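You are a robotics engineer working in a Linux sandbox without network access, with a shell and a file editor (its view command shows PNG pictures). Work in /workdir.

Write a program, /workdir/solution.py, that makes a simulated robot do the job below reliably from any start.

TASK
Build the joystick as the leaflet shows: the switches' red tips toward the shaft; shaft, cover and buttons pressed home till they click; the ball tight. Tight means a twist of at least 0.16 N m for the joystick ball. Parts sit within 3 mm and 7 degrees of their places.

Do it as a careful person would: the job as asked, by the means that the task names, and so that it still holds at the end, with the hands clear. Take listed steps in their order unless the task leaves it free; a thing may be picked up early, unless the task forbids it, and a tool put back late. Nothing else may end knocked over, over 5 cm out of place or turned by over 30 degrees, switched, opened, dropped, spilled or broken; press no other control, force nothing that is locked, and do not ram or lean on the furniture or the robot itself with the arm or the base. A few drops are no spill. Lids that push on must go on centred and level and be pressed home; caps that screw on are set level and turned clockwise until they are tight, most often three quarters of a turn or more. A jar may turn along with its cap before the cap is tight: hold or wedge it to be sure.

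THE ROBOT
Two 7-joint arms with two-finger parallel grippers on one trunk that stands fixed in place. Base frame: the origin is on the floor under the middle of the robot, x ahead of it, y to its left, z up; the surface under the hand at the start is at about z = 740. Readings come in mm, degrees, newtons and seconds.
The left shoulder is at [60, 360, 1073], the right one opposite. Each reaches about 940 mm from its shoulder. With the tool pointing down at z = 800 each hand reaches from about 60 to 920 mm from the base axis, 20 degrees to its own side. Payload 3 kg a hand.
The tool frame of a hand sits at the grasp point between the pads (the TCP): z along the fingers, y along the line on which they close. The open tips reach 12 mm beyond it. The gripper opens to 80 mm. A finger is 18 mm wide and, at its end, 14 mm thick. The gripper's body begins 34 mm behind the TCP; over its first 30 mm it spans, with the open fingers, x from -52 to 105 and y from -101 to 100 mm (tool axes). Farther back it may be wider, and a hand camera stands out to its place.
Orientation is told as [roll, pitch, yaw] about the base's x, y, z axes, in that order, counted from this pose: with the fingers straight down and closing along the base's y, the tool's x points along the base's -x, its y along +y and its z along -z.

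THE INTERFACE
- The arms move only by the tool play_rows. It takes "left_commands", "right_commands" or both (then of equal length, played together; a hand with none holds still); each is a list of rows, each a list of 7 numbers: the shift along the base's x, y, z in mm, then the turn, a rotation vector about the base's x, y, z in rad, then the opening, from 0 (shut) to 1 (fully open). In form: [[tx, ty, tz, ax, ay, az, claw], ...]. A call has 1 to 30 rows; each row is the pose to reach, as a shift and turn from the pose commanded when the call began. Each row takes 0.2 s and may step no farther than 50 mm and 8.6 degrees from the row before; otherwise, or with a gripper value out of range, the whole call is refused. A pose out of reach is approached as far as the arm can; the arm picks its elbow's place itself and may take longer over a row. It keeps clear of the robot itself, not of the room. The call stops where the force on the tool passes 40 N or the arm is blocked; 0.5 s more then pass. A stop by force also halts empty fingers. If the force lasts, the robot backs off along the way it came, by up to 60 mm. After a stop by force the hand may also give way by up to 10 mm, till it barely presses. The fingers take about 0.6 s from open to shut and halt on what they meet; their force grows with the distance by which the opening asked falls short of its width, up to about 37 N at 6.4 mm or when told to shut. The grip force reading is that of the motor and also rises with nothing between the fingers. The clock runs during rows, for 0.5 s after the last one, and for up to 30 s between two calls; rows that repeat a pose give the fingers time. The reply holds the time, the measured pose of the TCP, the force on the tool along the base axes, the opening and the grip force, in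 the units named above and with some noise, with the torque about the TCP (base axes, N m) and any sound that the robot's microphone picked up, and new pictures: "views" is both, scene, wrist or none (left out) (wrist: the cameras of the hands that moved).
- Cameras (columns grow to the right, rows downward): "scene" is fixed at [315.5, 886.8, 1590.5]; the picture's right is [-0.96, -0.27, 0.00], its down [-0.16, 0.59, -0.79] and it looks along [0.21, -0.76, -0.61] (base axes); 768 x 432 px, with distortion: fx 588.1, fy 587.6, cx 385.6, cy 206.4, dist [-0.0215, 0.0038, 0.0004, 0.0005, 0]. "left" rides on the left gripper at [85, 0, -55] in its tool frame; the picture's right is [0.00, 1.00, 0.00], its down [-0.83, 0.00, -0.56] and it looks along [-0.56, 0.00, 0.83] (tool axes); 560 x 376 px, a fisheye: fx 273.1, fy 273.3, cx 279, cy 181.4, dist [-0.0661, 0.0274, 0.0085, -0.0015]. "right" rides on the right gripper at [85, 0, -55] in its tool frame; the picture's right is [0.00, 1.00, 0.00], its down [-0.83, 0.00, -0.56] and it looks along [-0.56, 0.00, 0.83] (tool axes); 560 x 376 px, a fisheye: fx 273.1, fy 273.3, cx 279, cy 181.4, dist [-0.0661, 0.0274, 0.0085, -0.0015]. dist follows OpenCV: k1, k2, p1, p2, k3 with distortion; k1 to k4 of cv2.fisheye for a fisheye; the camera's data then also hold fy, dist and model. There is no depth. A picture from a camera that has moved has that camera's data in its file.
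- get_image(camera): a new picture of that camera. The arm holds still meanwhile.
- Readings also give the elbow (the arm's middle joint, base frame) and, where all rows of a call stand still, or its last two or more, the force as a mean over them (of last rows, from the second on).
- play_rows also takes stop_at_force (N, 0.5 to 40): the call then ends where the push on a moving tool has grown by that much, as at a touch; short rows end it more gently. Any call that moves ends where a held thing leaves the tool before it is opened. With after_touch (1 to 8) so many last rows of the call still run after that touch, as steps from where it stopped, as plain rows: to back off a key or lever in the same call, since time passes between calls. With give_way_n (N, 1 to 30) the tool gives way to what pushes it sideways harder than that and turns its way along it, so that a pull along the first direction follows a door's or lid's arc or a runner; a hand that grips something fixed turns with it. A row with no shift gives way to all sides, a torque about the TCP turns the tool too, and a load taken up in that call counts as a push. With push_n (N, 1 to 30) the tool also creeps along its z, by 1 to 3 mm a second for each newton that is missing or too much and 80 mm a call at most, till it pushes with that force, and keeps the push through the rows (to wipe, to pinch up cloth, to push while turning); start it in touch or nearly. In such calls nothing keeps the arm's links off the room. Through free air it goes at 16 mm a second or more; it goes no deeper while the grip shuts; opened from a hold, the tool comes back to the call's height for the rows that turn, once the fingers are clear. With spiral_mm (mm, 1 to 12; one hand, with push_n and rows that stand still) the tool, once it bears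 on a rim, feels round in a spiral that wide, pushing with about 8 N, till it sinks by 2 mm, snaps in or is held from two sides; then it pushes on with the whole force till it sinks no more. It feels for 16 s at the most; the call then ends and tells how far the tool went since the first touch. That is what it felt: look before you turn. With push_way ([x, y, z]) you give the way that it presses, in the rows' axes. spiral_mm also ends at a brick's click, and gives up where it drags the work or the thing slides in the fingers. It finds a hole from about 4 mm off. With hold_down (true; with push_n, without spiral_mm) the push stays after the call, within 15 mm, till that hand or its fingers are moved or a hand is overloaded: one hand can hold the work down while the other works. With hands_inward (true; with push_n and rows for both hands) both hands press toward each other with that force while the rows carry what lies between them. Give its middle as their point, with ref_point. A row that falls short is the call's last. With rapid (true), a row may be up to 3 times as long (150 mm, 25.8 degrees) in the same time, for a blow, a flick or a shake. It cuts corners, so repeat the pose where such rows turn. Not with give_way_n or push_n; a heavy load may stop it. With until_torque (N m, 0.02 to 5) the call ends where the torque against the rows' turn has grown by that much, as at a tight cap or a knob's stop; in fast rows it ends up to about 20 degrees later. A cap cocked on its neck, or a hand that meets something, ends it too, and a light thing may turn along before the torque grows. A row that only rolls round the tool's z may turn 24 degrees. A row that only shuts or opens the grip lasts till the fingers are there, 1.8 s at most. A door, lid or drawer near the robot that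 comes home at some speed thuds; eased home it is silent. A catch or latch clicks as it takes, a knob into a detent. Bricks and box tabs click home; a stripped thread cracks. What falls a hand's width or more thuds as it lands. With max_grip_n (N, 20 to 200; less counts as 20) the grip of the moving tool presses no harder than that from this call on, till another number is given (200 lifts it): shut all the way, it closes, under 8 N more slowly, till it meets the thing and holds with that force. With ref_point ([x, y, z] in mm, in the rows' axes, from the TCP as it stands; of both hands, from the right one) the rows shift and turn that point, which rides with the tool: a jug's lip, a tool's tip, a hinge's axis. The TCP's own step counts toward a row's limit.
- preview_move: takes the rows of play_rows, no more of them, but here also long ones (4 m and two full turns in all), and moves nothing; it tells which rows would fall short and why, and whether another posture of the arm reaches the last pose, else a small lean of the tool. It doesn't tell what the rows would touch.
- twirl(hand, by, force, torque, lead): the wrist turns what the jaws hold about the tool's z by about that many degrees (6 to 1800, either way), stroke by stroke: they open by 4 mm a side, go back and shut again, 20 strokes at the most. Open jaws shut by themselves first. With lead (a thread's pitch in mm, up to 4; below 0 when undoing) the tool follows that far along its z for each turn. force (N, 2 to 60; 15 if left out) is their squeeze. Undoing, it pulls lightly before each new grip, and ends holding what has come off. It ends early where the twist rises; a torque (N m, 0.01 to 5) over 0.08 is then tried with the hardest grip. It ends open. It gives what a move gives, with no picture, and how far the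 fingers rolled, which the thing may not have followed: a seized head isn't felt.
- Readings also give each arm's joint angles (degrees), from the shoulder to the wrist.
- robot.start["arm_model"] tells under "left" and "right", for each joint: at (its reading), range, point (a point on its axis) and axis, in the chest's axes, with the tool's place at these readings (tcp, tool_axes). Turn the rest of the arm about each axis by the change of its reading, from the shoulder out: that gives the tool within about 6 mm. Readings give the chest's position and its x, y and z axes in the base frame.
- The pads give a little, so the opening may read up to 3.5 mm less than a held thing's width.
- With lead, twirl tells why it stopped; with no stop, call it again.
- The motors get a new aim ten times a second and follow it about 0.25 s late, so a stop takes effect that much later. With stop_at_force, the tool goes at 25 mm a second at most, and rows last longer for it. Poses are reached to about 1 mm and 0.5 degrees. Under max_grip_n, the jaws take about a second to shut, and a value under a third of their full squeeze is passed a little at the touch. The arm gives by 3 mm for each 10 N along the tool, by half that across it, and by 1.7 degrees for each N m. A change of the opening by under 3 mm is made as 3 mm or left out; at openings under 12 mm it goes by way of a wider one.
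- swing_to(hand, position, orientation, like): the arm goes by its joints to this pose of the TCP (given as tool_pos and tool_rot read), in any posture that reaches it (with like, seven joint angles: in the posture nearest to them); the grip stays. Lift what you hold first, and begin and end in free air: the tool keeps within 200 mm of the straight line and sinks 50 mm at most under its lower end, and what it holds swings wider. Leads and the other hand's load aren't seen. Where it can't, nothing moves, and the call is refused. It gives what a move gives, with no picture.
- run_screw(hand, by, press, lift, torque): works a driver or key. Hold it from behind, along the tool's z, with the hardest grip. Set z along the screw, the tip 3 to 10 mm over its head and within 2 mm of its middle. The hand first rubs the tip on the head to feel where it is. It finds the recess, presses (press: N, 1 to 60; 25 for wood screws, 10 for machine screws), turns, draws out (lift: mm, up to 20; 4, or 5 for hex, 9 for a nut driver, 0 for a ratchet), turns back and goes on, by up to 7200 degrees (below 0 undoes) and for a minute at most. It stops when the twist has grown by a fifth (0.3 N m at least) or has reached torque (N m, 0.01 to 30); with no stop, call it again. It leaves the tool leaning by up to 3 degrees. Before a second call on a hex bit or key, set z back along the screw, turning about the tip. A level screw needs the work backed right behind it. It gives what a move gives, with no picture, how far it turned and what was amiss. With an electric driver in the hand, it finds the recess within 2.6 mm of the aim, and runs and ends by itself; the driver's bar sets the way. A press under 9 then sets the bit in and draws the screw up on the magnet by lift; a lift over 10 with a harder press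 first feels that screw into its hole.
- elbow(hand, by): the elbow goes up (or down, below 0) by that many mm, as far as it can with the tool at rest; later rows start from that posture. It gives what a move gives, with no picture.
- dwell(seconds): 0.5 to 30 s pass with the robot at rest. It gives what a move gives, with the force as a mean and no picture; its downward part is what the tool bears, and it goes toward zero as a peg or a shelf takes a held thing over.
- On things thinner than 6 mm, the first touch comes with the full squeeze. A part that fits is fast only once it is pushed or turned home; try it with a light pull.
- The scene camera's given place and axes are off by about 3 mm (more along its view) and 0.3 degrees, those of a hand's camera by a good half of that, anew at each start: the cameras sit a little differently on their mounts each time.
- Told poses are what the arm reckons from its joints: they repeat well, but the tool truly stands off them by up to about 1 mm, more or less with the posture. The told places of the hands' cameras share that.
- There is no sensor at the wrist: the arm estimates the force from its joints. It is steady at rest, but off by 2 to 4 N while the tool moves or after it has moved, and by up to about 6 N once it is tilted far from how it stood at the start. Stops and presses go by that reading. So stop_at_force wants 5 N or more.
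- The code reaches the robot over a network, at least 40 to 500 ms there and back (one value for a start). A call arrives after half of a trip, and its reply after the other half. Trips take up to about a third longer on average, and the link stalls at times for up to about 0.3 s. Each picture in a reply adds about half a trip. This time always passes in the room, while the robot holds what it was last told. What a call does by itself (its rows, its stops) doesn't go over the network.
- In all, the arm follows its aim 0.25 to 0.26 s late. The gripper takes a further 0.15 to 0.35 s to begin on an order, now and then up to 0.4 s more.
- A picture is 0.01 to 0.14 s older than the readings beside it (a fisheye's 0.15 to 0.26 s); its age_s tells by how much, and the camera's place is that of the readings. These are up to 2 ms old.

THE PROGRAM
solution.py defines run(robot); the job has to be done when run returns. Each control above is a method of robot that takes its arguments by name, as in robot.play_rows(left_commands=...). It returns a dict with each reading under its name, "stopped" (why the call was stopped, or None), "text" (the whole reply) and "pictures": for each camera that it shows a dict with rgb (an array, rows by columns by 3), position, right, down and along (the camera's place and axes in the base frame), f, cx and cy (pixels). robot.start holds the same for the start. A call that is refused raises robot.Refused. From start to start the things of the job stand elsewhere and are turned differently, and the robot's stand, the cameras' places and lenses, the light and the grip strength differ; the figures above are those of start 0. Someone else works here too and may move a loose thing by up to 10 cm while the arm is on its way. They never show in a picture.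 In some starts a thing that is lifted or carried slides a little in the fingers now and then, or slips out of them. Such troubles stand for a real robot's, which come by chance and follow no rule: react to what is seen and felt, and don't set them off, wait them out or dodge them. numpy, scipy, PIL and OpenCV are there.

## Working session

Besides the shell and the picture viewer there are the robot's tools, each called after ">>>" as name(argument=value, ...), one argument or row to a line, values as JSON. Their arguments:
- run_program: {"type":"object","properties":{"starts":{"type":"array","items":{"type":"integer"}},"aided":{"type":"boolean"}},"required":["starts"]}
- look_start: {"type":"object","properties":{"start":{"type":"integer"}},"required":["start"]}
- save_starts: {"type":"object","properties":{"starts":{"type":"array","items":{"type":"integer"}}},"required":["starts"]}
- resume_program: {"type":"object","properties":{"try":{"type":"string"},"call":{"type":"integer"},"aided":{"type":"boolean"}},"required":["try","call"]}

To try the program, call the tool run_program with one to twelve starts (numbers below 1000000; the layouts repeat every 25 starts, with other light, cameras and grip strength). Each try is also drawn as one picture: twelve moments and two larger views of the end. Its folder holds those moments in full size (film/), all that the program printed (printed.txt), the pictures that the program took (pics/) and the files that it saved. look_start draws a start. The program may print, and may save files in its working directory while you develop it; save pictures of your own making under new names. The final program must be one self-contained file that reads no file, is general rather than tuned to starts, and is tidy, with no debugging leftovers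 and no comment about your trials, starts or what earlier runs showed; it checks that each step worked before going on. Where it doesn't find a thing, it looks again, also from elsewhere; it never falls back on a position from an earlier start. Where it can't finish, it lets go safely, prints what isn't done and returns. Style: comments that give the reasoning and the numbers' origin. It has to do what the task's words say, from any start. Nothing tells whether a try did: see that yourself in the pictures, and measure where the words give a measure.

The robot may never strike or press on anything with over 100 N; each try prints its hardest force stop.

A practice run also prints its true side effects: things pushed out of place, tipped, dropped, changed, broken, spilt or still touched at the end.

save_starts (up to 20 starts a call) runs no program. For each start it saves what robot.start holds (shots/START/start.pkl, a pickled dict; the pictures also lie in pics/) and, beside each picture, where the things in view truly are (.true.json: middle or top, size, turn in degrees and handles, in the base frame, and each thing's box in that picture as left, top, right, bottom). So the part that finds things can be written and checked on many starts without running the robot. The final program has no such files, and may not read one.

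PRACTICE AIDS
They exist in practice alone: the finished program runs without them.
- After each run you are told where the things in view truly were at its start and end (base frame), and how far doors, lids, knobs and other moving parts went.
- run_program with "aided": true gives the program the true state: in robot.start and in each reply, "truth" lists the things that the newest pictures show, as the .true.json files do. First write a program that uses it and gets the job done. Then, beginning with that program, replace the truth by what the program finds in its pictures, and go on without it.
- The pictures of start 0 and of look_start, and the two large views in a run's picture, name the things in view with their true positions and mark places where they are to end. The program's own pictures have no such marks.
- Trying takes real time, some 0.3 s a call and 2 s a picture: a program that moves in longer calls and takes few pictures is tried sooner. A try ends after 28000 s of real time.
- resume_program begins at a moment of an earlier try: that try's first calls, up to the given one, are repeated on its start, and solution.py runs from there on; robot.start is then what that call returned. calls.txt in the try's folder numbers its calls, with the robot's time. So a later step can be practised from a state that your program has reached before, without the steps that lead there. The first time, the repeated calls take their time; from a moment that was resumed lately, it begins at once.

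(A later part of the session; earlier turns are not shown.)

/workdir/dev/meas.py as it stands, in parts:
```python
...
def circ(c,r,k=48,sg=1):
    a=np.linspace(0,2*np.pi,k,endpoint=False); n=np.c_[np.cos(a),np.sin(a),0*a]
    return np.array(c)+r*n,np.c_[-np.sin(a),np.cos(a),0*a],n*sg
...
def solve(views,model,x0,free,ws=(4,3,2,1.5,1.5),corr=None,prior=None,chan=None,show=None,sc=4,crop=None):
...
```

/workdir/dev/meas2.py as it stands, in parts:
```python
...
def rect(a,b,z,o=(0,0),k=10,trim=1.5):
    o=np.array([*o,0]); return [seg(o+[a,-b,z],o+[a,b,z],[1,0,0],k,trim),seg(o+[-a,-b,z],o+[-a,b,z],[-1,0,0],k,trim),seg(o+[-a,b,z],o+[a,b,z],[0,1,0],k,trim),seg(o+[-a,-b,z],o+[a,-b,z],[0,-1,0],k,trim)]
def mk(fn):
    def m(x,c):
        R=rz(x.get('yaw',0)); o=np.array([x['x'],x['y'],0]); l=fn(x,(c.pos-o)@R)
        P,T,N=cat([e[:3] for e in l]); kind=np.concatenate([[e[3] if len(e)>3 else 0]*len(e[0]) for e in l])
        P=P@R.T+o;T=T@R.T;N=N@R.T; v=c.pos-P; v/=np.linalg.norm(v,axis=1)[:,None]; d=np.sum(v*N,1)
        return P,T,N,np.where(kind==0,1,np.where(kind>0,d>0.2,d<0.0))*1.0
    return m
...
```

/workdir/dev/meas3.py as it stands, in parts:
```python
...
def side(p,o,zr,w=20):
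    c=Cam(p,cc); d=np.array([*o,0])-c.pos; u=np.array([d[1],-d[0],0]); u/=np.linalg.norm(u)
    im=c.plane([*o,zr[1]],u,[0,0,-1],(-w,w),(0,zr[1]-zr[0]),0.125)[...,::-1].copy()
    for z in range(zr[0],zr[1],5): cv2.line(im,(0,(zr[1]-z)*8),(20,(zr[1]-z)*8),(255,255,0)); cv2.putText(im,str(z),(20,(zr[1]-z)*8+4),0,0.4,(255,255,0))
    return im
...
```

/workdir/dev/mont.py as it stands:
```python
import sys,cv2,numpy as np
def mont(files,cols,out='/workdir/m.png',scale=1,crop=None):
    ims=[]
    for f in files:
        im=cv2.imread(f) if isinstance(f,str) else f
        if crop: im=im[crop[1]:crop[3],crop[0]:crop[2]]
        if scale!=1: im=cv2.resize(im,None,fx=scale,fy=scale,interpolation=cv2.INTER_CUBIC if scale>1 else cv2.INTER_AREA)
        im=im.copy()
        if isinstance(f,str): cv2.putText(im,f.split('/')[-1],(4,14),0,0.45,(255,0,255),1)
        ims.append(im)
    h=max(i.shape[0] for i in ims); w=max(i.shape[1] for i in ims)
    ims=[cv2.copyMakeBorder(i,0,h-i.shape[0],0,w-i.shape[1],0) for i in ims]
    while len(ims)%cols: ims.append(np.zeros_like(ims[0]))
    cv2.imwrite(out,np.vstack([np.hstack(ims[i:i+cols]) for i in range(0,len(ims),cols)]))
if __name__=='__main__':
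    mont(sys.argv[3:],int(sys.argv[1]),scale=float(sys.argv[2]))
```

```bash
cd /workdir; R=runs/006_start0; cut -c7- $R/log.txt | sed 's/None \[\]//; s/ M \[[^]]*\]//; s/  */ /g' | cut -c1-200; cat > dev/show.py <<'E'
import sys,pickle; sys.path.insert(0,'/workdir/dev')
from mont import mont
R=sys.argv[1]; log=pickle.load(open(R+'/log.pkl','rb'))
mont([f'{R}/x_{n}.png' for n,_,_ in log],int(sys.argv[2]),scale=float(sys.argv[3]),crop=eval(sys.argv[4]))
E
python3 dev/show.py $R 7 1.15 160,120,400,376
```

```text
 2.8 p [ 450. 329.8 1050.3] rot [0.0, 0.0, 0.1] w 80.1 0.0 F [-1.5 -0.2 1. ] 
t 5.4 p [ 496.6 -167.9 830.3] rot [-0.1, -0.1, 43.2] w 44.0 0.1 F [-2.1 0.7 -0.9] 
t 6.5 p [ 497. -169. 774.9] rot [0.0, 0.2, 43.2] w 44.0 0.0 F [-0.6 0.5 -0.7] 
t 7.3 p [ 497.1 -169.3 775. ] rot [0.0, 0.1, 43.1] w 44.0 0.0 F [-0.4 0.4 -0.8] 
t 8.2 p [ 497.7 -167.9 775.1] rot [0.0, 0.1, 43.1] w 44.0 0.0 F [-0.2 0.6 -1. ] 
t 9.1 p [ 497.3 -168.2 775.2] rot [0.1, -0.3, 43.5] w 44.0 0.1 F [ 0.3 0.3 -0.2] 
t 10.2 p [ 496.6 -168.7 757. ] rot [0.1, -0.3, 43.5] w 44.0 0.1 F [-0.5 0.2 -0.5] 
t 11.1 p [ 497.3 -168.8 757.6] rot [-0.1, 0.4, 42.9] w 44.0 0.1 F [-0.3 0.8 -0.8] 
t 11.9 p [ 497.4 -168.3 756.9] rot [0.0, -0.1, 43.4] w 44.0 0.0 F [-0.7 1.1 -0.8] 
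t 12.8 p [ 496.5 -168.7 758.1] rot [0.0, -0.1, 43.4] w 44.0 0.0 F [-0.7 0.8 -0.6] 

t 14.7 p [ 496.6 -168.7 758. ] rot [0.0, -0.1, 43.4] w 26.9 36.8 F [-0.5 0.8 -0.7] 
t 15.9 p [ 496.6 -168.5 790. ] rot [0.0, -0.1, 43.3] w 26.9 37.2 F [-0.6 1.3 -0.6] 
t 18.0 p [ 603. -105.3 790. ] rot [0.1, 0.1, -0.1] w 26.9 37.9 F [-0.8 1.5 -0.6] 
t 18.9 p [ 602. -105.8 779.3] rot [0.1, 0.1, 0.0] w 26.9 37.1 F [-1.1 1.2 -0.7] 
t 19.8 p [ 602.9 -105.3 780.7] rot [0.1, 0.1, 0.0] w 26.9 37.0 F [-1. 0.8 -0.8] 
t 20.6 p [ 602.5 -104.3 779.4] rot [-0.4, 0.0, 0.0] w 26.9 37.3 F [-0.9 0.9 -1.1] 
t 21.5 p [ 603.1 -105.4 780.8] rot [0.2, -0.4, 0.0] w 26.9 37.2 F [-1.3 1.3 -1.2] 

t 23.9 p [ 602.9 -105.6 772.8] rot [0.1, 0.1, 0.0] w 26.9 37.1 F [-1.3 0.8 -0.2] stopped in row 6 (right hand): the force on the tool changed by as much as was asked; the commanded pose now lies on th
t 25.8 p [ 602.9 -105.6 772.8] rot [0.1, 0.1, 0.0] w 35.8 0.1 F [-1.3 0.8 -0.3] 
t 26.6 p [ 602.3 -105.8 809.7] rot [0.1, 0.0, 0.0] w 35.8 0.1 F [-1.3 0.6 -0.2] 
t 27.9 p [ 602.5 -105.7 859.8] rot [0.1, 0.1, 0.0] w 35.8 0.1 F [-1.4 0.5 -1.3] 
t 29.6 p [ 721.9 -263.5 860.1] rot [-0.1, 0.3, -18.2] w 31.9 0.1 F [-0.8 0.8 -0.2] 
t 30.7 p [ 721.3 -264. 820.7] rot [0.0, -0.2, -18.6] w 31.9 0.0 F [-0.5 0.3 0.9] 
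t 31.6 p [ 720.7 -264.1 820. ] rot [0.0, -0.2, -18.6] w 31.9 0.0 F [-0.8 -0.3 0.2] 
t 32.4 p [ 721.9 -263.9 820. ] rot [-0.3, 0.2, -18.7] w 31.9 0.0 F [-0.9 -0.4 0.1] 
t 33.3 p [ 721. -263.9 819.8] rot [0.0, -0.2, -18.1] w 31.9 0.0 F [-0.5 -0.4 0.2] 
t 34.4 p [ 721.4 -263. 791. ] rot [0.5, 0.0, -18.6] w 31.9 0.1 F [-1.3 0.6 0.1] 
t 35.5 p [ 721.4 -264.1 789.1] rot [-0.3, 0.2, -18.6] w 31.9 0.2 F [-1.2 0.3 -0.6] 
t 36.3 p [ 721.2 -264.3 789.7] rot [0.0, -0.2, -18.6] w 31.9 0.0 F [-0.8 0.4 -0.5] 
t 37.2 p [ 721.3 -264.3 789.9] rot [0.0, -0.2, -18.6] w 31.9 0.0 F [-0.8 0.4 -0.4] 
t 39.1 p [ 722.3 -263.6 790.1] rot [-0.2, 0.1, -18.6] w 8.4 37.1 F [-1. 0.3 0.6] 
t 40.4 p [ 721.4 -263.9 839.6] rot [-0.3, 0.2, -18.6] w 8.4 36.6 F [-0.8 1. -0.6] 
t 42.3 p [ 629.6 -105.7 840.1] rot [0.3, -0.3, 0.2] w 8.4 37.5 F [-0.1 0.2 -0.8] 
t 43.2 p [ 630.9 -104. 811. ] rot [0.2, 0.2, 0.2] w 8.4 37.3 F [-0.6 1.1 -1. ] 
t 44.0 p [ 629.3 -105.8 809.1] rot [-0.3, 0.1, -0.4] w 8.4 36.8 F [0.4 1.3 0.3] 
t 44.9 p [ 630.3 -104.9 810.5] rot [0.2, 0.2, 0.2] w 8.4 36.6 F [0.3 0.4 0. ] 
t 45.8 p [ 628.9 -105.2 809.2] rot [-0.1, -0.4, 0.1] w 8.4 37.3 F [-0.2 0.5 -0.2] 

t 48.1 p [ 630.1 -105.1 802.8] rot [-0.2, -0.4, 0.2] w 8.4 37.0 F [-0.8 -0.1 0.6] stopped in row 7 (right hand): the force on the tool changed by as much as was asked; the commanded pose now lies on t
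t 51.0 p [ 631.2 -105.5 800.9] rot [-0.1, -0.4, 0.2] w 8.4 36.7 F [-9.6 -4.6 25.7] None ['heard: snap']
t 53.8 p [ 631. -105.6 800.9] rot [0.0, -0.5, 0.2] w 32.2 0.0 F [-1.1 0. -0.3] 
t 54.9 p [ 629.7 -105.8 846.8] rot [-0.2, 0.1, -0.3] w 32.2 0.1 F [-1.3 0.4 -1.9] 
t 56.6 p [774. -78.1 860.6] rot [0.2, 0.3, 10.4] w 40.3 0.0 F [ 0.2 0.2 -0.5] 
t 57.8 p [773.7 -76.9 780.8] rot [0.2, -0.4, 9.8] w 40.3 0.0 F [-1.2 1.2 0. ] 
t 58.7 p [773.4 -77.2 779.2] rot [-0.4, 0.1, 9.8] w 40.3 0.1 F [-1.3 0.9 -0.4] 
t 59.6 p [773.9 -78.1 780.2] rot [0.2, 0.1, 10.3] w 40.3 0.1 F [-1.5 0.8 -0.6] 
t 60.5 p [773.6 -77.1 780.5] rot [0.2, -0.5, 9.8] w 40.3 0.0 F [-1.5 0.4 -0.5] 
t 61.6 p [772.9 -78.2 757.8] rot [-0.2, 0.3, 10.3] w 40.3 0.1 F [-1.6 1. 0.3] 
t 62.5 p [773.2 -77.8 756.9] rot [-0.1, -0.1, 9.8] w 40.3 0.1 F [-1. 0.1 0. ] 
t 63.3 p [774.1 -76.8 758.8] rot [-0.1, -0.1, 9.8] w 40.3 0.1 F [-1.5 0.3 -0.8] 
t 64.2 p [773.5 -77.5 757.4] rot [0.2, 0.2, 10.2] w 40.3 0.2 F [-1.7 1. -0.6] 
t 66.1 p [773.8 -77.9 757.5] rot [0.2, 0.2, 10.2] w 17.9 37.0 F [-1.3 0.7 -0.4] 
t 67.8 p [773.8 -78. 850.2] rot [0.2, 0.2, 10.2] w 17.9 37.0 F [-1.8 0.4 -0.2] 
t 69.7 p [ 629.2 -105.8 850.2] rot [-0.2, 0.1, 0.0] w 17.9 36.9 F [-1.2 0.7 -0.9] 
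t 70.7 p [ 630.2 -104.5 839.4] rot [0.1, 0.0, 0.0] w 17.9 37.4 F [-1. -0.2 -0.2] 
t 71.5 p [ 630.1 -105.4 840.4] rot [0.1, -0.1, 0.0] w 17.9 37.1 F [-1.2 0.4 -0.1] 
t 72.4 p [ 629.3 -105.6 840.4] rot [0.1, -0.1, 0.0] w 17.9 36.7 F [-0.8 0.4 -0.3] 
t 73.3 p [ 630.2 -104.3 839.4] rot [0.1, -0.1, 0.0] w 17.9 36.9 F [-0.8 0.7 0. ] 

t 78.3 p [ 630.1 -105.2 786.1] rot [0.1, -0.1, 0.0] w 20.7 37.2 F [-1. 1.6 -0.3] stopped in row 20 (right hand): the force on the tool changed by as much as was asked; the commanded pose now lies on t
t 80.2 p [ 630.3 -105.1 786.2] rot [0.0, 0.4, 0.0] w 31.6 0.1 F [-0.9 1.5 -0.3] 
t 81.2 p [ 629.6 -105.3 859.7] rot [0.0, 0.4, 0.0] w 31.6 0.1 F [-1.4 0.8 0.1] 
```

View /workdir/m.png

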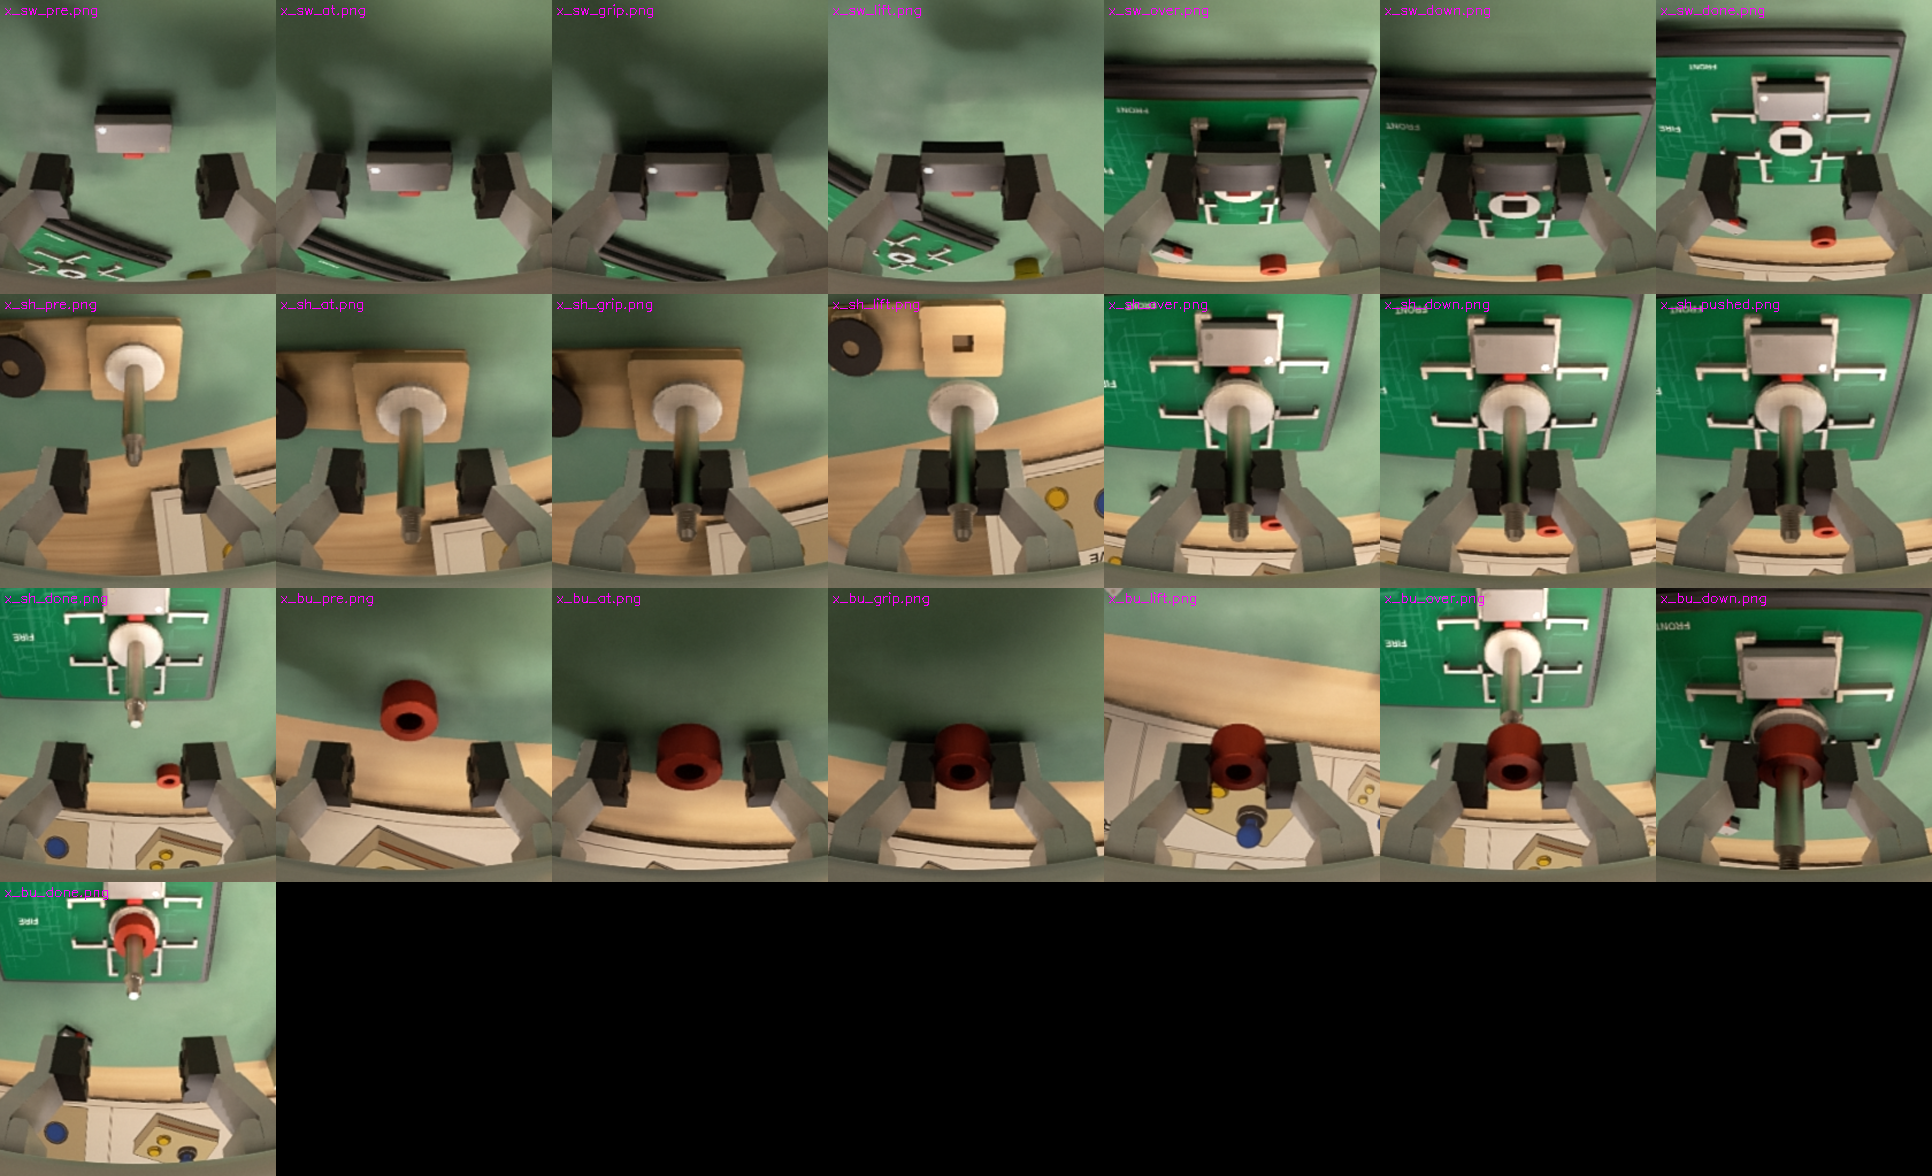

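```bash
cd /workdir; cat > dev/lib1.py <<'E'
import numpy as np, cv2, pickle, builtins
from scipy.spatial.transform import Rotation as Rot
_f=open('log.txt','w')
def print(*a): builtins.print(*a,file=_f,flush=True)
R0=np.diag([-1.,1.,-1.])
def rpy2R(r): return Rot.from_euler('xyz',r,degrees=True).as_matrix()@R0
def ori(yaw=0,pitch=0,roll=0): return rpy2R([roll,pitch,yaw])
CAM=np.array([85.,0,-55]); ALONG=np.array([-0.562,0,0.827])
class Arm:
    def __init__(s,robot,side,log):
        s.robot=robot; s.side=side; s.log=log; s.take(robot.start)
        s.claw=min(1,s.w/80); s.sync()
    def sync(s): s.c=s.p.copy(); s.C=s.R.copy()
    def take(s,r):
        s.r=r; s.p=np.array(r[s.side+'_tool_pos']); s.R=rpy2R(r[s.side+'_tool_rot']); s.w=r[s.side+'_width']; s.F=np.array(r[s.side+'_contact_force'])
        return r
    def say(s):
        r=s.r
        print(s.side[0],r['clock'],s.p.tolist(),'e',(s.p-s.c).round(1).tolist(),np.degrees(Rot.from_matrix(s.R@s.C.T).as_rotvec()).round(1).tolist(),'w',s.w,r[s.side+'_finger_force'],'F',s.F.tolist(),'Mz',r[s.side+'_moment'][2],r['stopped'] or '',*[l for l in r['text'].split('\n') if not l.startswith(('left_','right_','clock','chest','stopped')) and 'joints allow' not in l])
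    def play(s,rows,**k):
        k.setdefault('views','none')
        r=s.take(s.robot.play_rows(**{s.side+'_commands':[[float(v) for v in x] for x in rows]},**k))
        s.c=s.c+rows[-1][:3]; s.C=Rot.from_rotvec(rows[-1][3:6]).as_matrix()@s.C
        s.say()
        if r['stopped'] or 'push_n' in k or np.linalg.norm(s.p-s.c)>3: s.sync()
        return r
    def go(s,p=None,R=None,claw=None,step=40,**k):
        p=s.c if p is None else np.array(p,float); R=s.C if R is None else R
        if claw is not None: s.claw=claw
        while True:
            d=p-s.c; rv=Rot.from_matrix(R@s.C.T).as_rotvec()
            n=int(max(1,np.ceil(np.linalg.norm(d)/step),np.ceil(np.degrees(np.linalg.norm(rv))/8)))
            m=min(n,30)
            r=s.play([[*(d*i/n),*(rv*i/n),s.claw] for i in range(1,m+1)],**k)
            if m==n or r['stopped']: return r
    def shot(s,name):
        r=s.robot.get_image(camera=s.side); p=r['pictures'][s.side]
        s.log.append((name,p,{k:v for k,v in r.items() if k!='pictures'}))
        cv2.imwrite(f'x_{name}.png',p['rgb'][...,::-1])
        pickle.dump(s.log,open('log.pkl','wb'))
        return p
    def grip(s,claw,**k):
        s.claw=claw; return s.play([[0,0,0,0,0,0,claw]]*3,**k)
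    def up(s,z,**k): return s.go([s.c[0],s.c[1],z],**k)
    def push(s,f,n=10,**k): return s.play([[0,0,0,0,0,0,s.claw]]*n,push_n=f,**k)
E
cat dev/lib1.py > solution.py; cat >> solution.py <<'E'
def run(robot):
    log=[]; L=Arm(robot,'left',log); A=Arm(robot,'right',log)
    A.go([600,-300,950],ori())
    print('descent')
    for z in [920,900,890,885,880,878,876,875]: A.up(z)
    print('lateral while descending')
    for d in [(0.3,0),(0.3,0),(0,0.5),(-0.5,0),(0,-0.5),(0,0)]: A.go(A.c+[*d,-4])
    print('lateral only')
    for d in [(0.3,0),(0.3,0),(0.3,0),(-0.3,0),(-0.3,0),(0,0.3),(0,0.3),(0,-0.3),(0,-0.3),(0,0),(0,0)]: A.go(A.c+[*d,0])
    print('repeat')
    for i in range(3): A.up(900); A.up(860); A.up(850,stop_at_force=8,step=2)
    A.go([500,-430,1000])
    S=np.array([629.8,-105.2])
    P=[753.9,87.4]; R=ori(81.26)
    L.go([*P,900],R,claw=0.75); L.up(810); L.shot('co_pre'); L.up(790); L.grip(0); L.shot('co_grip'); L.up(880); L.shot('co_lift')
    L.go([680,0,880],ori(0)); L.go([S[0],S[1]-1,880],ori(-90)); L.shot('co_over'); L.up(840); L.shot('co_over2')
    L.up(790,stop_at_force=8,step=3); L.shot('co_down'); L.push(30); print(L.r['text']); L.shot('co_pushed'); L.grip(0.75); L.up(880); L.up(880); L.shot('co_done')
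E
```

```text
(no output)
```

>>> resume_program(
  try="006_start0",
  call=82,
)

```text
start 0: the program ran to its end; ended at 145 s after 57 calls; force stops 0; side effects: none; picture: runs/007_start0/film.png
truly, at the start (base frame, mm): micro switch middle [641.0, -324.0, 745.0], turned 133.0 degrees; micro switch middle [498.0, -168.0, 745.0], turned -47.0 degrees; micro switch middle [612.0, 77.0, 745.0], turned -50.0 degrees; micro switch middle [747.0, -156.0, 745.0], turned 49.0 degrees; centring bush middle [774.0, -78.0, 747.0], turned -137.0 degrees; dust washer middle [702.0, -324.0, 752.0], turned -108.0 degrees; shaft sleeve middle [535.0, -407.0, 746.0], turned 177.0 degrees; joystick shaft middle [721.0, -264.0, 777.0], turned -108.0 degrees; joystick cover middle [757.0, 111.0, 763.0], turned 81.0 degrees; fire button middle [605.0, 16.0, 754.0], turned -77.0 degrees; fire button middle [536.0, 125.0, 754.0], turned 123.0 degrees; joystick ball middle [562.0, 214.0, 756.0], turned 61.0 degrees; blue adapter middle [600.0, 275.0, 748.0], turned -98.0 degrees; parts block middle [712.0, -294.0, 745.0], turned -108.0 degrees; screw tin middle [695.0, 275.0, 750.0], turned -70.0 degrees; joystick base middle [630.0, -130.0, 750.0], turned -90.0 degrees
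truly, at the end (base frame, mm): micro switch middle [641.0, -324.0, 745.0], turned 133.0 degrees; micro switch middle [605.0, -106.0, 760.0], turned -90.0 degrees; micro switch middle [612.0, 77.0, 745.0], turned -50.0 degrees; micro switch middle [747.0, -156.0, 745.0], turned 49.0 degrees; centring bush middle [630.0, -105.0, 773.0], turned -122.0 degrees; dust washer middle [701.0, -324.0, 752.0], turned -108.0 degrees; shaft sleeve middle [535.0, -407.0, 746.0], turned 177.0 degrees; joystick shaft middle [630.0, -106.0, 788.0], turned -90.0 degrees; joystick cover middle [740.0, 35.0, 763.0], turned 79.0 degrees; fire button middle [605.0, 16.0, 754.0], turned -77.0 degrees; fire button middle [536.0, 125.0, 754.0], turned 123.0 degrees; joystick ball middle [562.0, 214.0, 756.0], turned 61.0 degrees; joystick base middle [630.0, -130.0, 750.0], turned -90.0 degrees; parts block middle [711.0, -294.0, 745.0], turned -108.0 degrees; leaflet middle [956.0, -91.0, 873.0], turned -96.0 degrees; blue adapter middle [600.0, 275.0, 748.0], turned -98.0 degrees
truly, parts that move: white kit box right front ear turns from 90 (shut) to 0 (open) degrees: -0 at the start, -0 to -0 on the way, -0 at the end; white kit box inner wall turns from 90 (shut) to 0 (open) degrees: 0 at the start, 0 to 0 on the way, 0 at the end; white kit box wall top turns from 90 (shut) to 0 (open) degrees: -0 at the start, -0 to -0 on the way, -0 at the end; white kit box front wall turns from 90 (shut) to 0 (open) degrees: -0 at the start, -0 to -0 on the way, -0 at the end
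```

```bash
cd /workdir; R=runs/007_start0; grep -v '^left_\|^right_\|^chest' $R/log.txt | cut -c1-260; python3 dev/show.py $R 4 0.8 None
```

```text
r 83.4 [599.8, -300.3, 950.2] e [-0.2, -0.3, 0.2] [0.1, -0.1, 0.1] w 31.6 0.1 F [-2.3, 1.4, -1.3] Mz -0.02 
descent
r 84.2 [600.2, -299.8, 919.9] e [0.2, 0.2, -0.1] [0.0, -0.0, 0.1] w 31.6 0.2 F [-2.1, 0.2, -0.4] Mz 0.12 
r 85.1 [600.6, -299.7, 900.0] e [0.6, 0.3, 0.0] [0.0, -0.0, 0.1] w 31.6 0.0 F [-1.2, 0.8, -0.6] Mz -0.03 
r 86.0 [600.1, -299.9, 889.6] e [0.1, 0.1, -0.4] [0.0, -0.0, 0.1] w 31.6 0.1 F [-2.2, 1.2, -1.5] Mz 0.05 
r 86.8 [600.2, -299.8, 884.4] e [0.2, 0.2, -0.6] [0.0, -0.0, 0.1] w 31.6 0.0 F [-1.4, 0.6, -1.6] Mz 0.13 
r 87.7 [600.2, -299.7, 879.3] e [0.2, 0.3, -0.7] [0.0, -0.0, 0.1] w 31.6 0.0 F [-1.4, 0.7, -1.0] Mz 0.22 
r 88.5 [600.2, -299.7, 877.6] e [0.2, 0.3, -0.4] [0.0, -0.0, 0.1] w 31.6 0.1 F [-1.6, 0.6, -1.3] Mz 0.17 
r 89.4 [600.3, -299.7, 875.7] e [0.3, 0.3, -0.3] [0.0, -0.0, 0.1] w 31.6 0.1 F [-1.9, 0.5, -0.9] Mz 0.11 
r 90.3 [600.5, -299.8, 874.6] e [0.5, 0.2, -0.4] [0.0, -0.0, 0.1] w 31.6 0.1 F [-1.9, 0.3, -0.7] Mz 0.11 
lateral while descending
r 91.1 [600.3, -299.9, 871.1] e [0.0, 0.1, 0.1] [0.0, -0.0, 0.1] w 31.6 0.1 F [-1.2, -0.1, -1.1] Mz 0.16 
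r 92.0 [600.2, -299.6, 867.0] e [-0.4, 0.4, 0.0] [0.0, -0.0, 0.1] w 31.6 0.2 F [-0.7, -0.1, -1.2] Mz 0.15 
r 92.9 [600.7, -299.8, 862.8] e [0.1, -0.3, -0.2] [0.0, -0.0, 0.1] w 31.6 0.0 F [-0.9, -0.2, -0.8] Mz 0.05 
r 93.8 [601.2, -299.5, 858.9] e [1.1, 0.0, -0.1] [0.0, -0.0, 0.1] w 31.6 0.0 F [-0.7, 0.5, 0.0] Mz -0.04 
r 94.6 [600.6, -299.7, 854.5] e [0.5, 0.3, -0.5] [0.0, -0.0, 0.1] w 31.6 0.1 F [-0.6, 0.1, -0.2] Mz 0.02 
r 95.5 [600.2, -300.0, 850.9] e [0.1, 0.0, -0.1] [0.0, -0.0, 0.1] w 31.6 0.1 F [-0.6, 0.4, -0.5] Mz 0.04 
lateral only
r 96.3 [600.1, -300.0, 850.7] e [-0.3, 0.0, -0.3] [0.0, -0.0, 0.1] w 31.6 0.1 F [-0.6, 0.4, -0.4] Mz 0.02 
r 97.2 [601.4, -299.4, 850.6] e [0.7, 0.6, -0.4] [0.0, -0.0, 0.1] w 31.6 0.1 F [-0.8, 0.3, -0.4] Mz 0.02 
r 98.1 [601.2, -299.4, 850.5] e [0.2, 0.6, -0.5] [0.0, -0.0, 0.1] w 31.6 0.1 F [-0.9, 0.3, -0.3] Mz 0.02 
r 98.9 [601.3, -299.4, 850.5] e [0.6, 0.6, -0.5] [0.0, -0.0, 0.1] w 31.6 0.0 F [-0.8, 0.3, -0.4] Mz 0.02 
r 99.8 [600.1, -299.8, 850.4] e [-0.3, 0.2, -0.6] [0.0, -0.0, 0.1] w 31.6 0.1 F [-0.8, 0.3, -0.4] Mz 0.02 
r 100.7 [600.3, -299.8, 850.5] e [-0.1, -0.1, -0.5] [0.0, -0.0, 0.1] w 31.6 0.1 F [-0.8, 0.2, -0.4] Mz 0.02 
r 101.5 [600.3, -299.8, 850.5] e [-0.1, -0.4, -0.5] [0.0, -0.0, 0.1] w 31.6 0.0 F [-0.9, 0.4, -0.5] Mz 0.02 
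r 102.4 [600.3, -299.8, 850.5] e [-0.1, -0.1, -0.5] [0.0, -0.0, 0.1] w 31.6 0.0 F [-0.9, 0.4, -0.4] Mz 0.02 
r 103.2 [600.3, -299.8, 850.5] e [-0.1, 0.2, -0.5] [0.0, -0.0, 0.1] w 31.6 0.0 F [-0.9, 0.4, -0.3] Mz 0.02 
r 104.1 [600.3, -299.8, 850.5] e [-0.1, 0.2, -0.5] [0.0, -0.0, 0.1] w 31.6 0.0 F [-0.7, 0.3, -0.4] Mz 0.02 
r 105.0 [600.3, -299.8, 850.5] e [-0.1, 0.2, -0.5] [0.0, -0.0, 0.1] w 31.6 0.0 F [-0.8, 0.3, -0.4] Mz 0.02 
repeat
r 106.0 [600.0, -299.8, 900.0] e [-0.4, 0.2, 0.0] [0.0, -0.1, 0.1] w 31.6 0.1 F [-1.0, 0.7, -1.0] Mz 0.18 
r 107.1 [600.7, -299.9, 859.9] e [0.3, 0.1, -0.1] [0.0, -0.0, 0.1] w 31.6 0.1 F [-0.8, 1.1, -0.6] Mz -0.03 
r 108.7 [600.6, -299.7, 849.6] e [0.2, 0.3, -0.4] [0.0, -0.0, 0.1] w 31.6 0.1 F [-0.5, 0.5, -0.1] Mz 0.0 
r 109.8 [600.6, -299.9, 899.4] e [0.2, 0.1, -0.6] [0.0, -0.0, 0.1] w 31.6 0.0 F [-1.7, 0.2, -1.0] Mz 0.11 
r 110.6 [600.0, -299.7, 860.6] e [-0.4, 0.3, 0.6] [0.0, -0.0, 0.1] w 31.6 0.1 F [-1.2, 1.4, 0.4] Mz 0.07 
r 112.3 [600.5, -299.7, 850.0] e [0.1, 0.3, 0.0] [0.0, -0.0, 0.1] w 31.6 0.0 F [-1.3, 0.2, -1.1] Mz 0.16 
r 113.4 [600.2, -299.7, 900.0] e [-0.2, 0.3, 0.0] [0.0, -0.1, 0.1] w 31.6 0.0 F [-1.8, -0.7, -0.8] Mz 0.07 
r 114.4 [600.8, -299.9, 859.7] e [0.4, 0.1, -0.3] [0.0, -0.0, 0.1] w 31.6 0.1 F [-1.4, 1.4, -0.6] Mz -0.04 
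r 116.1 [601.0, -299.5, 849.8] e [0.6, 0.5, -0.2] [0.0, -0.0, 0.1] w 31.6 0.1 F [-0.9, 0.1, -0.2] Mz 0.08 
r 118.0 [500.3, -430.0, 999.2] e [0.3, 0.0, -0.8] [0.1, -0.2, 0.1] w 31.6 0.1 F [-1.1, 0.8, -0.7] Mz 0.15 
l 120.8 [754.0, 87.2, 900.3] e [0.1, -0.2, 0.3] [-0.0, -0.0, 0.0] w 59.9 0.1 F [-0.9, 1.5, 0.9] Mz -0.05 
l 122.9 [753.6, 88.3, 810.0] e [-0.3, 0.9, 0.0] [-0.0, -0.1, 0.0] w 59.9 0.2 F [-1.5, 0.3, 0.0] Mz -0.02 
l 124.1 [752.8, 87.9, 789.3] e [-1.1, 0.5, -0.7] [-0.0, -0.1, 0.0] w 59.9 0.1 F [-0.9, -0.5, 0.8] Mz 0.13 
l 126.0 [752.9, 87.8, 789.6] e [-1.0, 0.4, -0.4] [-0.0, -0.1, 0.0] w 0.0 25.4 F [-1.0, -0.6, 1.1] Mz 0.13 
l 127.5 [753.1, 88.7, 878.9] e [-0.8, 1.3, -1.1] [-0.0, -0.1, 0.0] w 0.0 25.6 F [-1.0, -0.3, 0.5] Mz 0.04 
l 130.6 [679.5, 1.0, 880.4] e [-0.5, 1.0, 0.4] [0.0, 0.0, -0.2] w 0.0 25.0 F [0.0, 0.5, -0.6] Mz 0.09 
l 133.7 [629.6, -106.1, 879.8] e [-0.2, 0.1, -0.2] [0.1, -0.0, -0.3] w 0.0 24.7 F [-1.1, 0.2, 0.6] Mz 0.0 
l 134.9 [629.3, -105.4, 839.3] e [-0.5, 0.8, -0.7] [0.1, 0.1, -0.1] w 0.0 25.5 F [-0.5, -0.3, 0.5] Mz -0.05 
l 136.7 [629.5, -105.4, 832.3] e [-0.3, 0.8, 42.3] [0.1, 0.1, -0.1] w 0.0 25.3 F [-0.8, 0.6, 1.4] Mz 0.07 stopped in row 5 (left hand): the force on the tool changed by as much as was asked; the commanded pose now lies on the row's line, as far along as the to
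l 139.6 [630.6, -106.3, 831.6] e [1.1, -0.9, -0.7] [-0.3, -0.5, 0.0] w 0.0 25.4 F [-9.4, 7.7, 31.0] Mz 0.06 
clock: 139.6
left joints allow a turn about the tool's z of: [180.0, -180.0]
l 142.7 [631.6, -105.8, 832.1] e [1.0, 0.5, 0.5] [0.0, 0.1, -0.0] w 60.2 0.0 F [-1.3, -0.1, 1.2] Mz 0.06 
l 143.7 [629.7, -105.2, 863.9] e [-0.9, 1.1, -16.1] [0.2, 0.4, -0.0] w 60.2 0.1 F [-0.4, -0.5, -0.2] Mz -0.02 
l 144.6 [629.0, -105.5, 879.2] e [-0.7, -0.3, -0.8] [0.0, 0.0, 0.0] w 60.2 0.1 F [-0.5, -0.4, 0.2] Mz -0.07 
```

View /workdir/m.png

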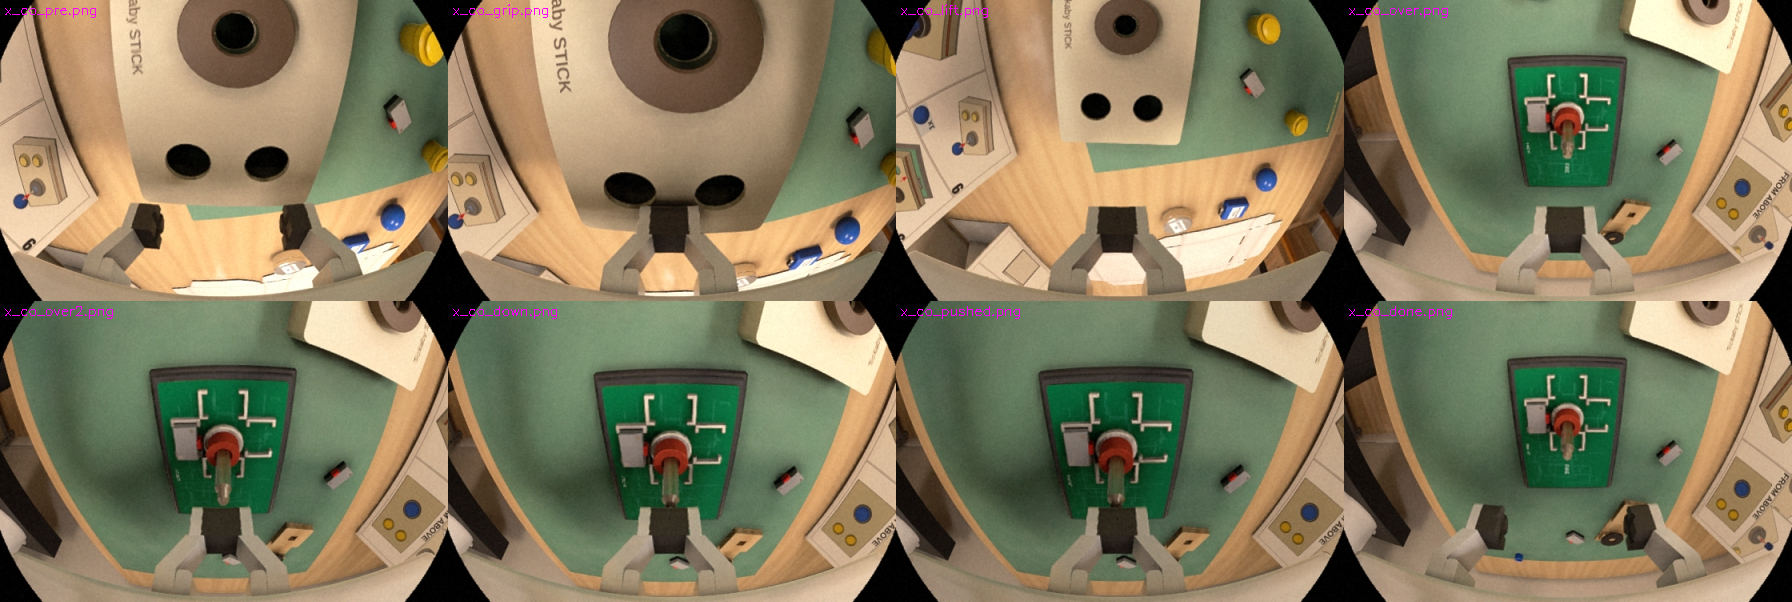

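```bash
cd /workdir; tail -3 runs/007_start0/calls.txt; cat > dev/t1.py <<'E'
from meas2 import *
log=pickle.load(open('runs/007_start0/log.pkl','rb'))
Z=dict(c0=1.21,c1=-0.48,c2=0.26,c3=0,c4=0,c5=0.15)
fn=mk(lambda x,e:rect(x['a'],x['b'],x['z'],trim=6)+[circ([x['cx'],0,x['zc']],x['rc']),circ([x['cx'],0,x['zc']],x['ri'],24),circ([x['hx'],x['hy'],x['z']],x['rh']),circ([x['hx'],-x['hy'],x['z']],x['rh'])])
x=dict(x=740,y=35,yaw=79,a=76.2,b=53.2,z=776.6,cx=-24,zc=787.3,rc=20.8,ri=8.2,hx=42,hy=21,rh=12,**Z)
vs=[p for n,p,r in log if n in('co_pre','co_grip','co_lift')]
x=solve(vs,fn,x,['x','y','yaw'],ws=(8,6,5,4,2))
x=solve(vs,fn,x,['x','y','yaw','cx','hx','hy','rc','ri','rh','z','zc'],ws=(3,2,2))
E
python3 dev/t1.py
```

```text
137 143.7 s play_rows
138 144.6 s play_rows
139 144.7 s get_image
x=740.24 y=34.91 yaw=79.04 medres 0.55
x=739.97 y=34.08 yaw=78.97 cx=-23.35 hx=42.46 hy=20.94 rc=20.79 ri=7.71 rh=12.07 z=777.12 zc=787.99 medres 0.42
```

```bash
cd /workdir; cat dev/lib1.py > solution.py; cat >> solution.py <<'E'
def run(robot):
    log=[]; L=Arm(robot,'left',log); A=Arm(robot,'right',log)
    S=np.array([629.8,-105.2])
    P=[735.6,11.2]; R=ori(79)
    L.go([*P,900],R,claw=0.75); L.up(810); L.shot('co_pre'); L.up(791); L.grip(0); L.shot('co_grip'); L.up(880); L.shot('co_lift')
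    L.go([680,0,880],ori(0)); L.go([S[0],S[1],880],ori(-90)); L.shot('co_over'); L.up(840); L.shot('co_over2')
    L.up(790,stop_at_force=8,step=3); L.shot('co_down'); L.up(L.c[2]-15,stop_at_force=28,step=1); L.shot('co_pushed'); L.grip(0.75); L.up(880); L.shot('co_done')
    L.go([450,330,1050],ori())
    for P,H in [([604.9,16.2],S+[-21,-66]),]:
        R=ori(0); A.go([*P,880],R,claw=0.6); A.up(790); A.shot('bt_pre'); A.up(770); A.grip(0); A.shot('bt_grip'); A.up(860); 
        A.go([*H,860],ori(90)); A.up(825); A.shot('bt_over'); A.up(785,stop_at_force=8,step=2); A.shot('bt_down'); A.up(A.c[2]-15,stop_at_force=28,step=1); A.shot('bt_pushed'); A.grip(0.6); A.up(860); A.shot('bt_done')
    P=[701.3,-323.8]; R=ori(-18.5)
    A.go([*P,860],R,claw=0.7); A.up(780); A.shot('wa_pre'); A.up(759); A.grip(0.42,max_grip_n=20); A.shot('wa_grip'); A.grip(0,max_grip_n=20); A.shot('wa_grip2'); A.up(860)
    A.go([*S,860],ori(0)); A.up(835); A.shot('wa_over'); A.up(800,stop_at_force=8,step=2); A.shot('wa_down'); A.grip(0.6); A.up(860); A.shot('wa_done')
    P=[534.8,-406.7]; R=ori(0)
    A.go([*P,860],R,claw=0.4); A.up(780); A.shot('sl_pre'); A.up(757); A.grip(0,max_grip_n=20); A.shot('sl_grip'); A.up(860)
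    A.go([*S,860],ori(0)); A.up(842); A.shot('sl_over'); A.up(808,stop_at_force=8,step=2); A.shot('sl_down'); A.grip(0.4); A.up(860); A.shot('sl_done')
    A.go([500,-430,1000])
    P=[562,214]; R=ori(0)
    L.go([*P,860],R,claw=0.7); L.up(790); L.shot('ba_pre'); L.up(758); L.grip(0); L.shot('ba_grip'); L.up(880)
    L.go([*S,880],ori(-60)); L.up(845); L.shot('ba_over'); L.up(815,stop_at_force=6,step=1.5); L.shot('ba_down')
E
```

```text
(no output)
```

>>> resume_program(
  try="007_start0",
  call=139,
)

```text
start 0: the program ran to its end; ended at 259 s after 83 calls; force stops 0; side effects: stick ball is still touched; picture: runs/008_start0/film.png
truly, at the start (base frame, mm): micro switch middle [641.0, -324.0, 745.0], turned 133.0 degrees; micro switch middle [498.0, -168.0, 745.0], turned -47.0 degrees; micro switch middle [612.0, 77.0, 745.0], turned -50.0 degrees; micro switch middle [747.0, -156.0, 745.0], turned 49.0 degrees; centring bush middle [774.0, -78.0, 747.0], turned -137.0 degrees; dust washer middle [702.0, -324.0, 752.0], turned -108.0 degrees; shaft sleeve middle [535.0, -407.0, 746.0], turned 177.0 degrees; joystick shaft middle [721.0, -264.0, 777.0], turned -108.0 degrees; joystick cover middle [757.0, 111.0, 763.0], turned 81.0 degrees; fire button middle [605.0, 16.0, 754.0], turned -77.0 degrees; fire button middle [536.0, 125.0, 754.0], turned 123.0 degrees; joystick ball middle [562.0, 214.0, 756.0], turned 61.0 degrees; blue adapter middle [600.0, 275.0, 748.0], turned -98.0 degrees; parts block middle [712.0, -294.0, 745.0], turned -108.0 degrees; screw tin middle [695.0, 275.0, 750.0], turned -70.0 degrees; joystick base middle [630.0, -130.0, 750.0], turned -90.0 degrees
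truly, at the end (base frame, mm): micro switch middle [641.0, -324.0, 745.0], turned 133.0 degrees; micro switch middle [612.0, 77.0, 745.0], turned -50.0 degrees; micro switch middle [747.0, -156.0, 745.0], turned 49.0 degrees; dust washer middle [630.0, -106.0, 796.0], turned -85.0 degrees; shaft sleeve middle [631.0, -105.0, 804.0], turned 180.0 degrees; joystick shaft middle [630.0, -106.0, 788.0], turned -90.0 degrees; joystick cover middle [630.0, -130.0, 772.0], turned -90.0 degrees; fire button middle [609.0, -172.0, 781.0], turned 12.0 degrees; fire button middle [536.0, 125.0, 754.0], turned 123.0 degrees; joystick ball middle [630.0, -106.0, 833.0], turned 1.0 degrees; joystick base middle [630.0, -130.0, 750.0], turned -90.0 degrees; parts block middle [710.0, -302.0, 745.0], turned -108.0 degrees; leaflet middle [956.0, -91.0, 873.0], turned -96.0 degrees; blue adapter middle [600.0, 275.0, 748.0], turned -98.0 degrees; screw tin middle [695.0, 275.0, 750.0], turned -70.0 degrees
truly, parts that move: white kit box right front ear turns from 90 (shut) to 0 (open) degrees: -0 at the start, -0 to -0 on the way, -0 at the end; white kit box inner wall turns from 90 (shut) to 0 (open) degrees: 0 at the start, 0 to 0 on the way, 0 at the end; white kit box wall top turns from 90 (shut) to 0 (open) degrees: -0 at the start, -0 to -0 on the way, -0 at the end; white kit box front wall turns from 90 (shut) to 0 (open) degrees: -0 at the start, -0 to -0 on the way, -0 at the end; white kit box right side turns from 90 (shut) to 0 (open) degrees: 0 at the start, 0 to 0 on the way, 0 at the end; white kit box right back ear turns from 90 (shut) to 0 (open) degrees: 0 at the start, 0 to 0 on the way, 0 at the end
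```

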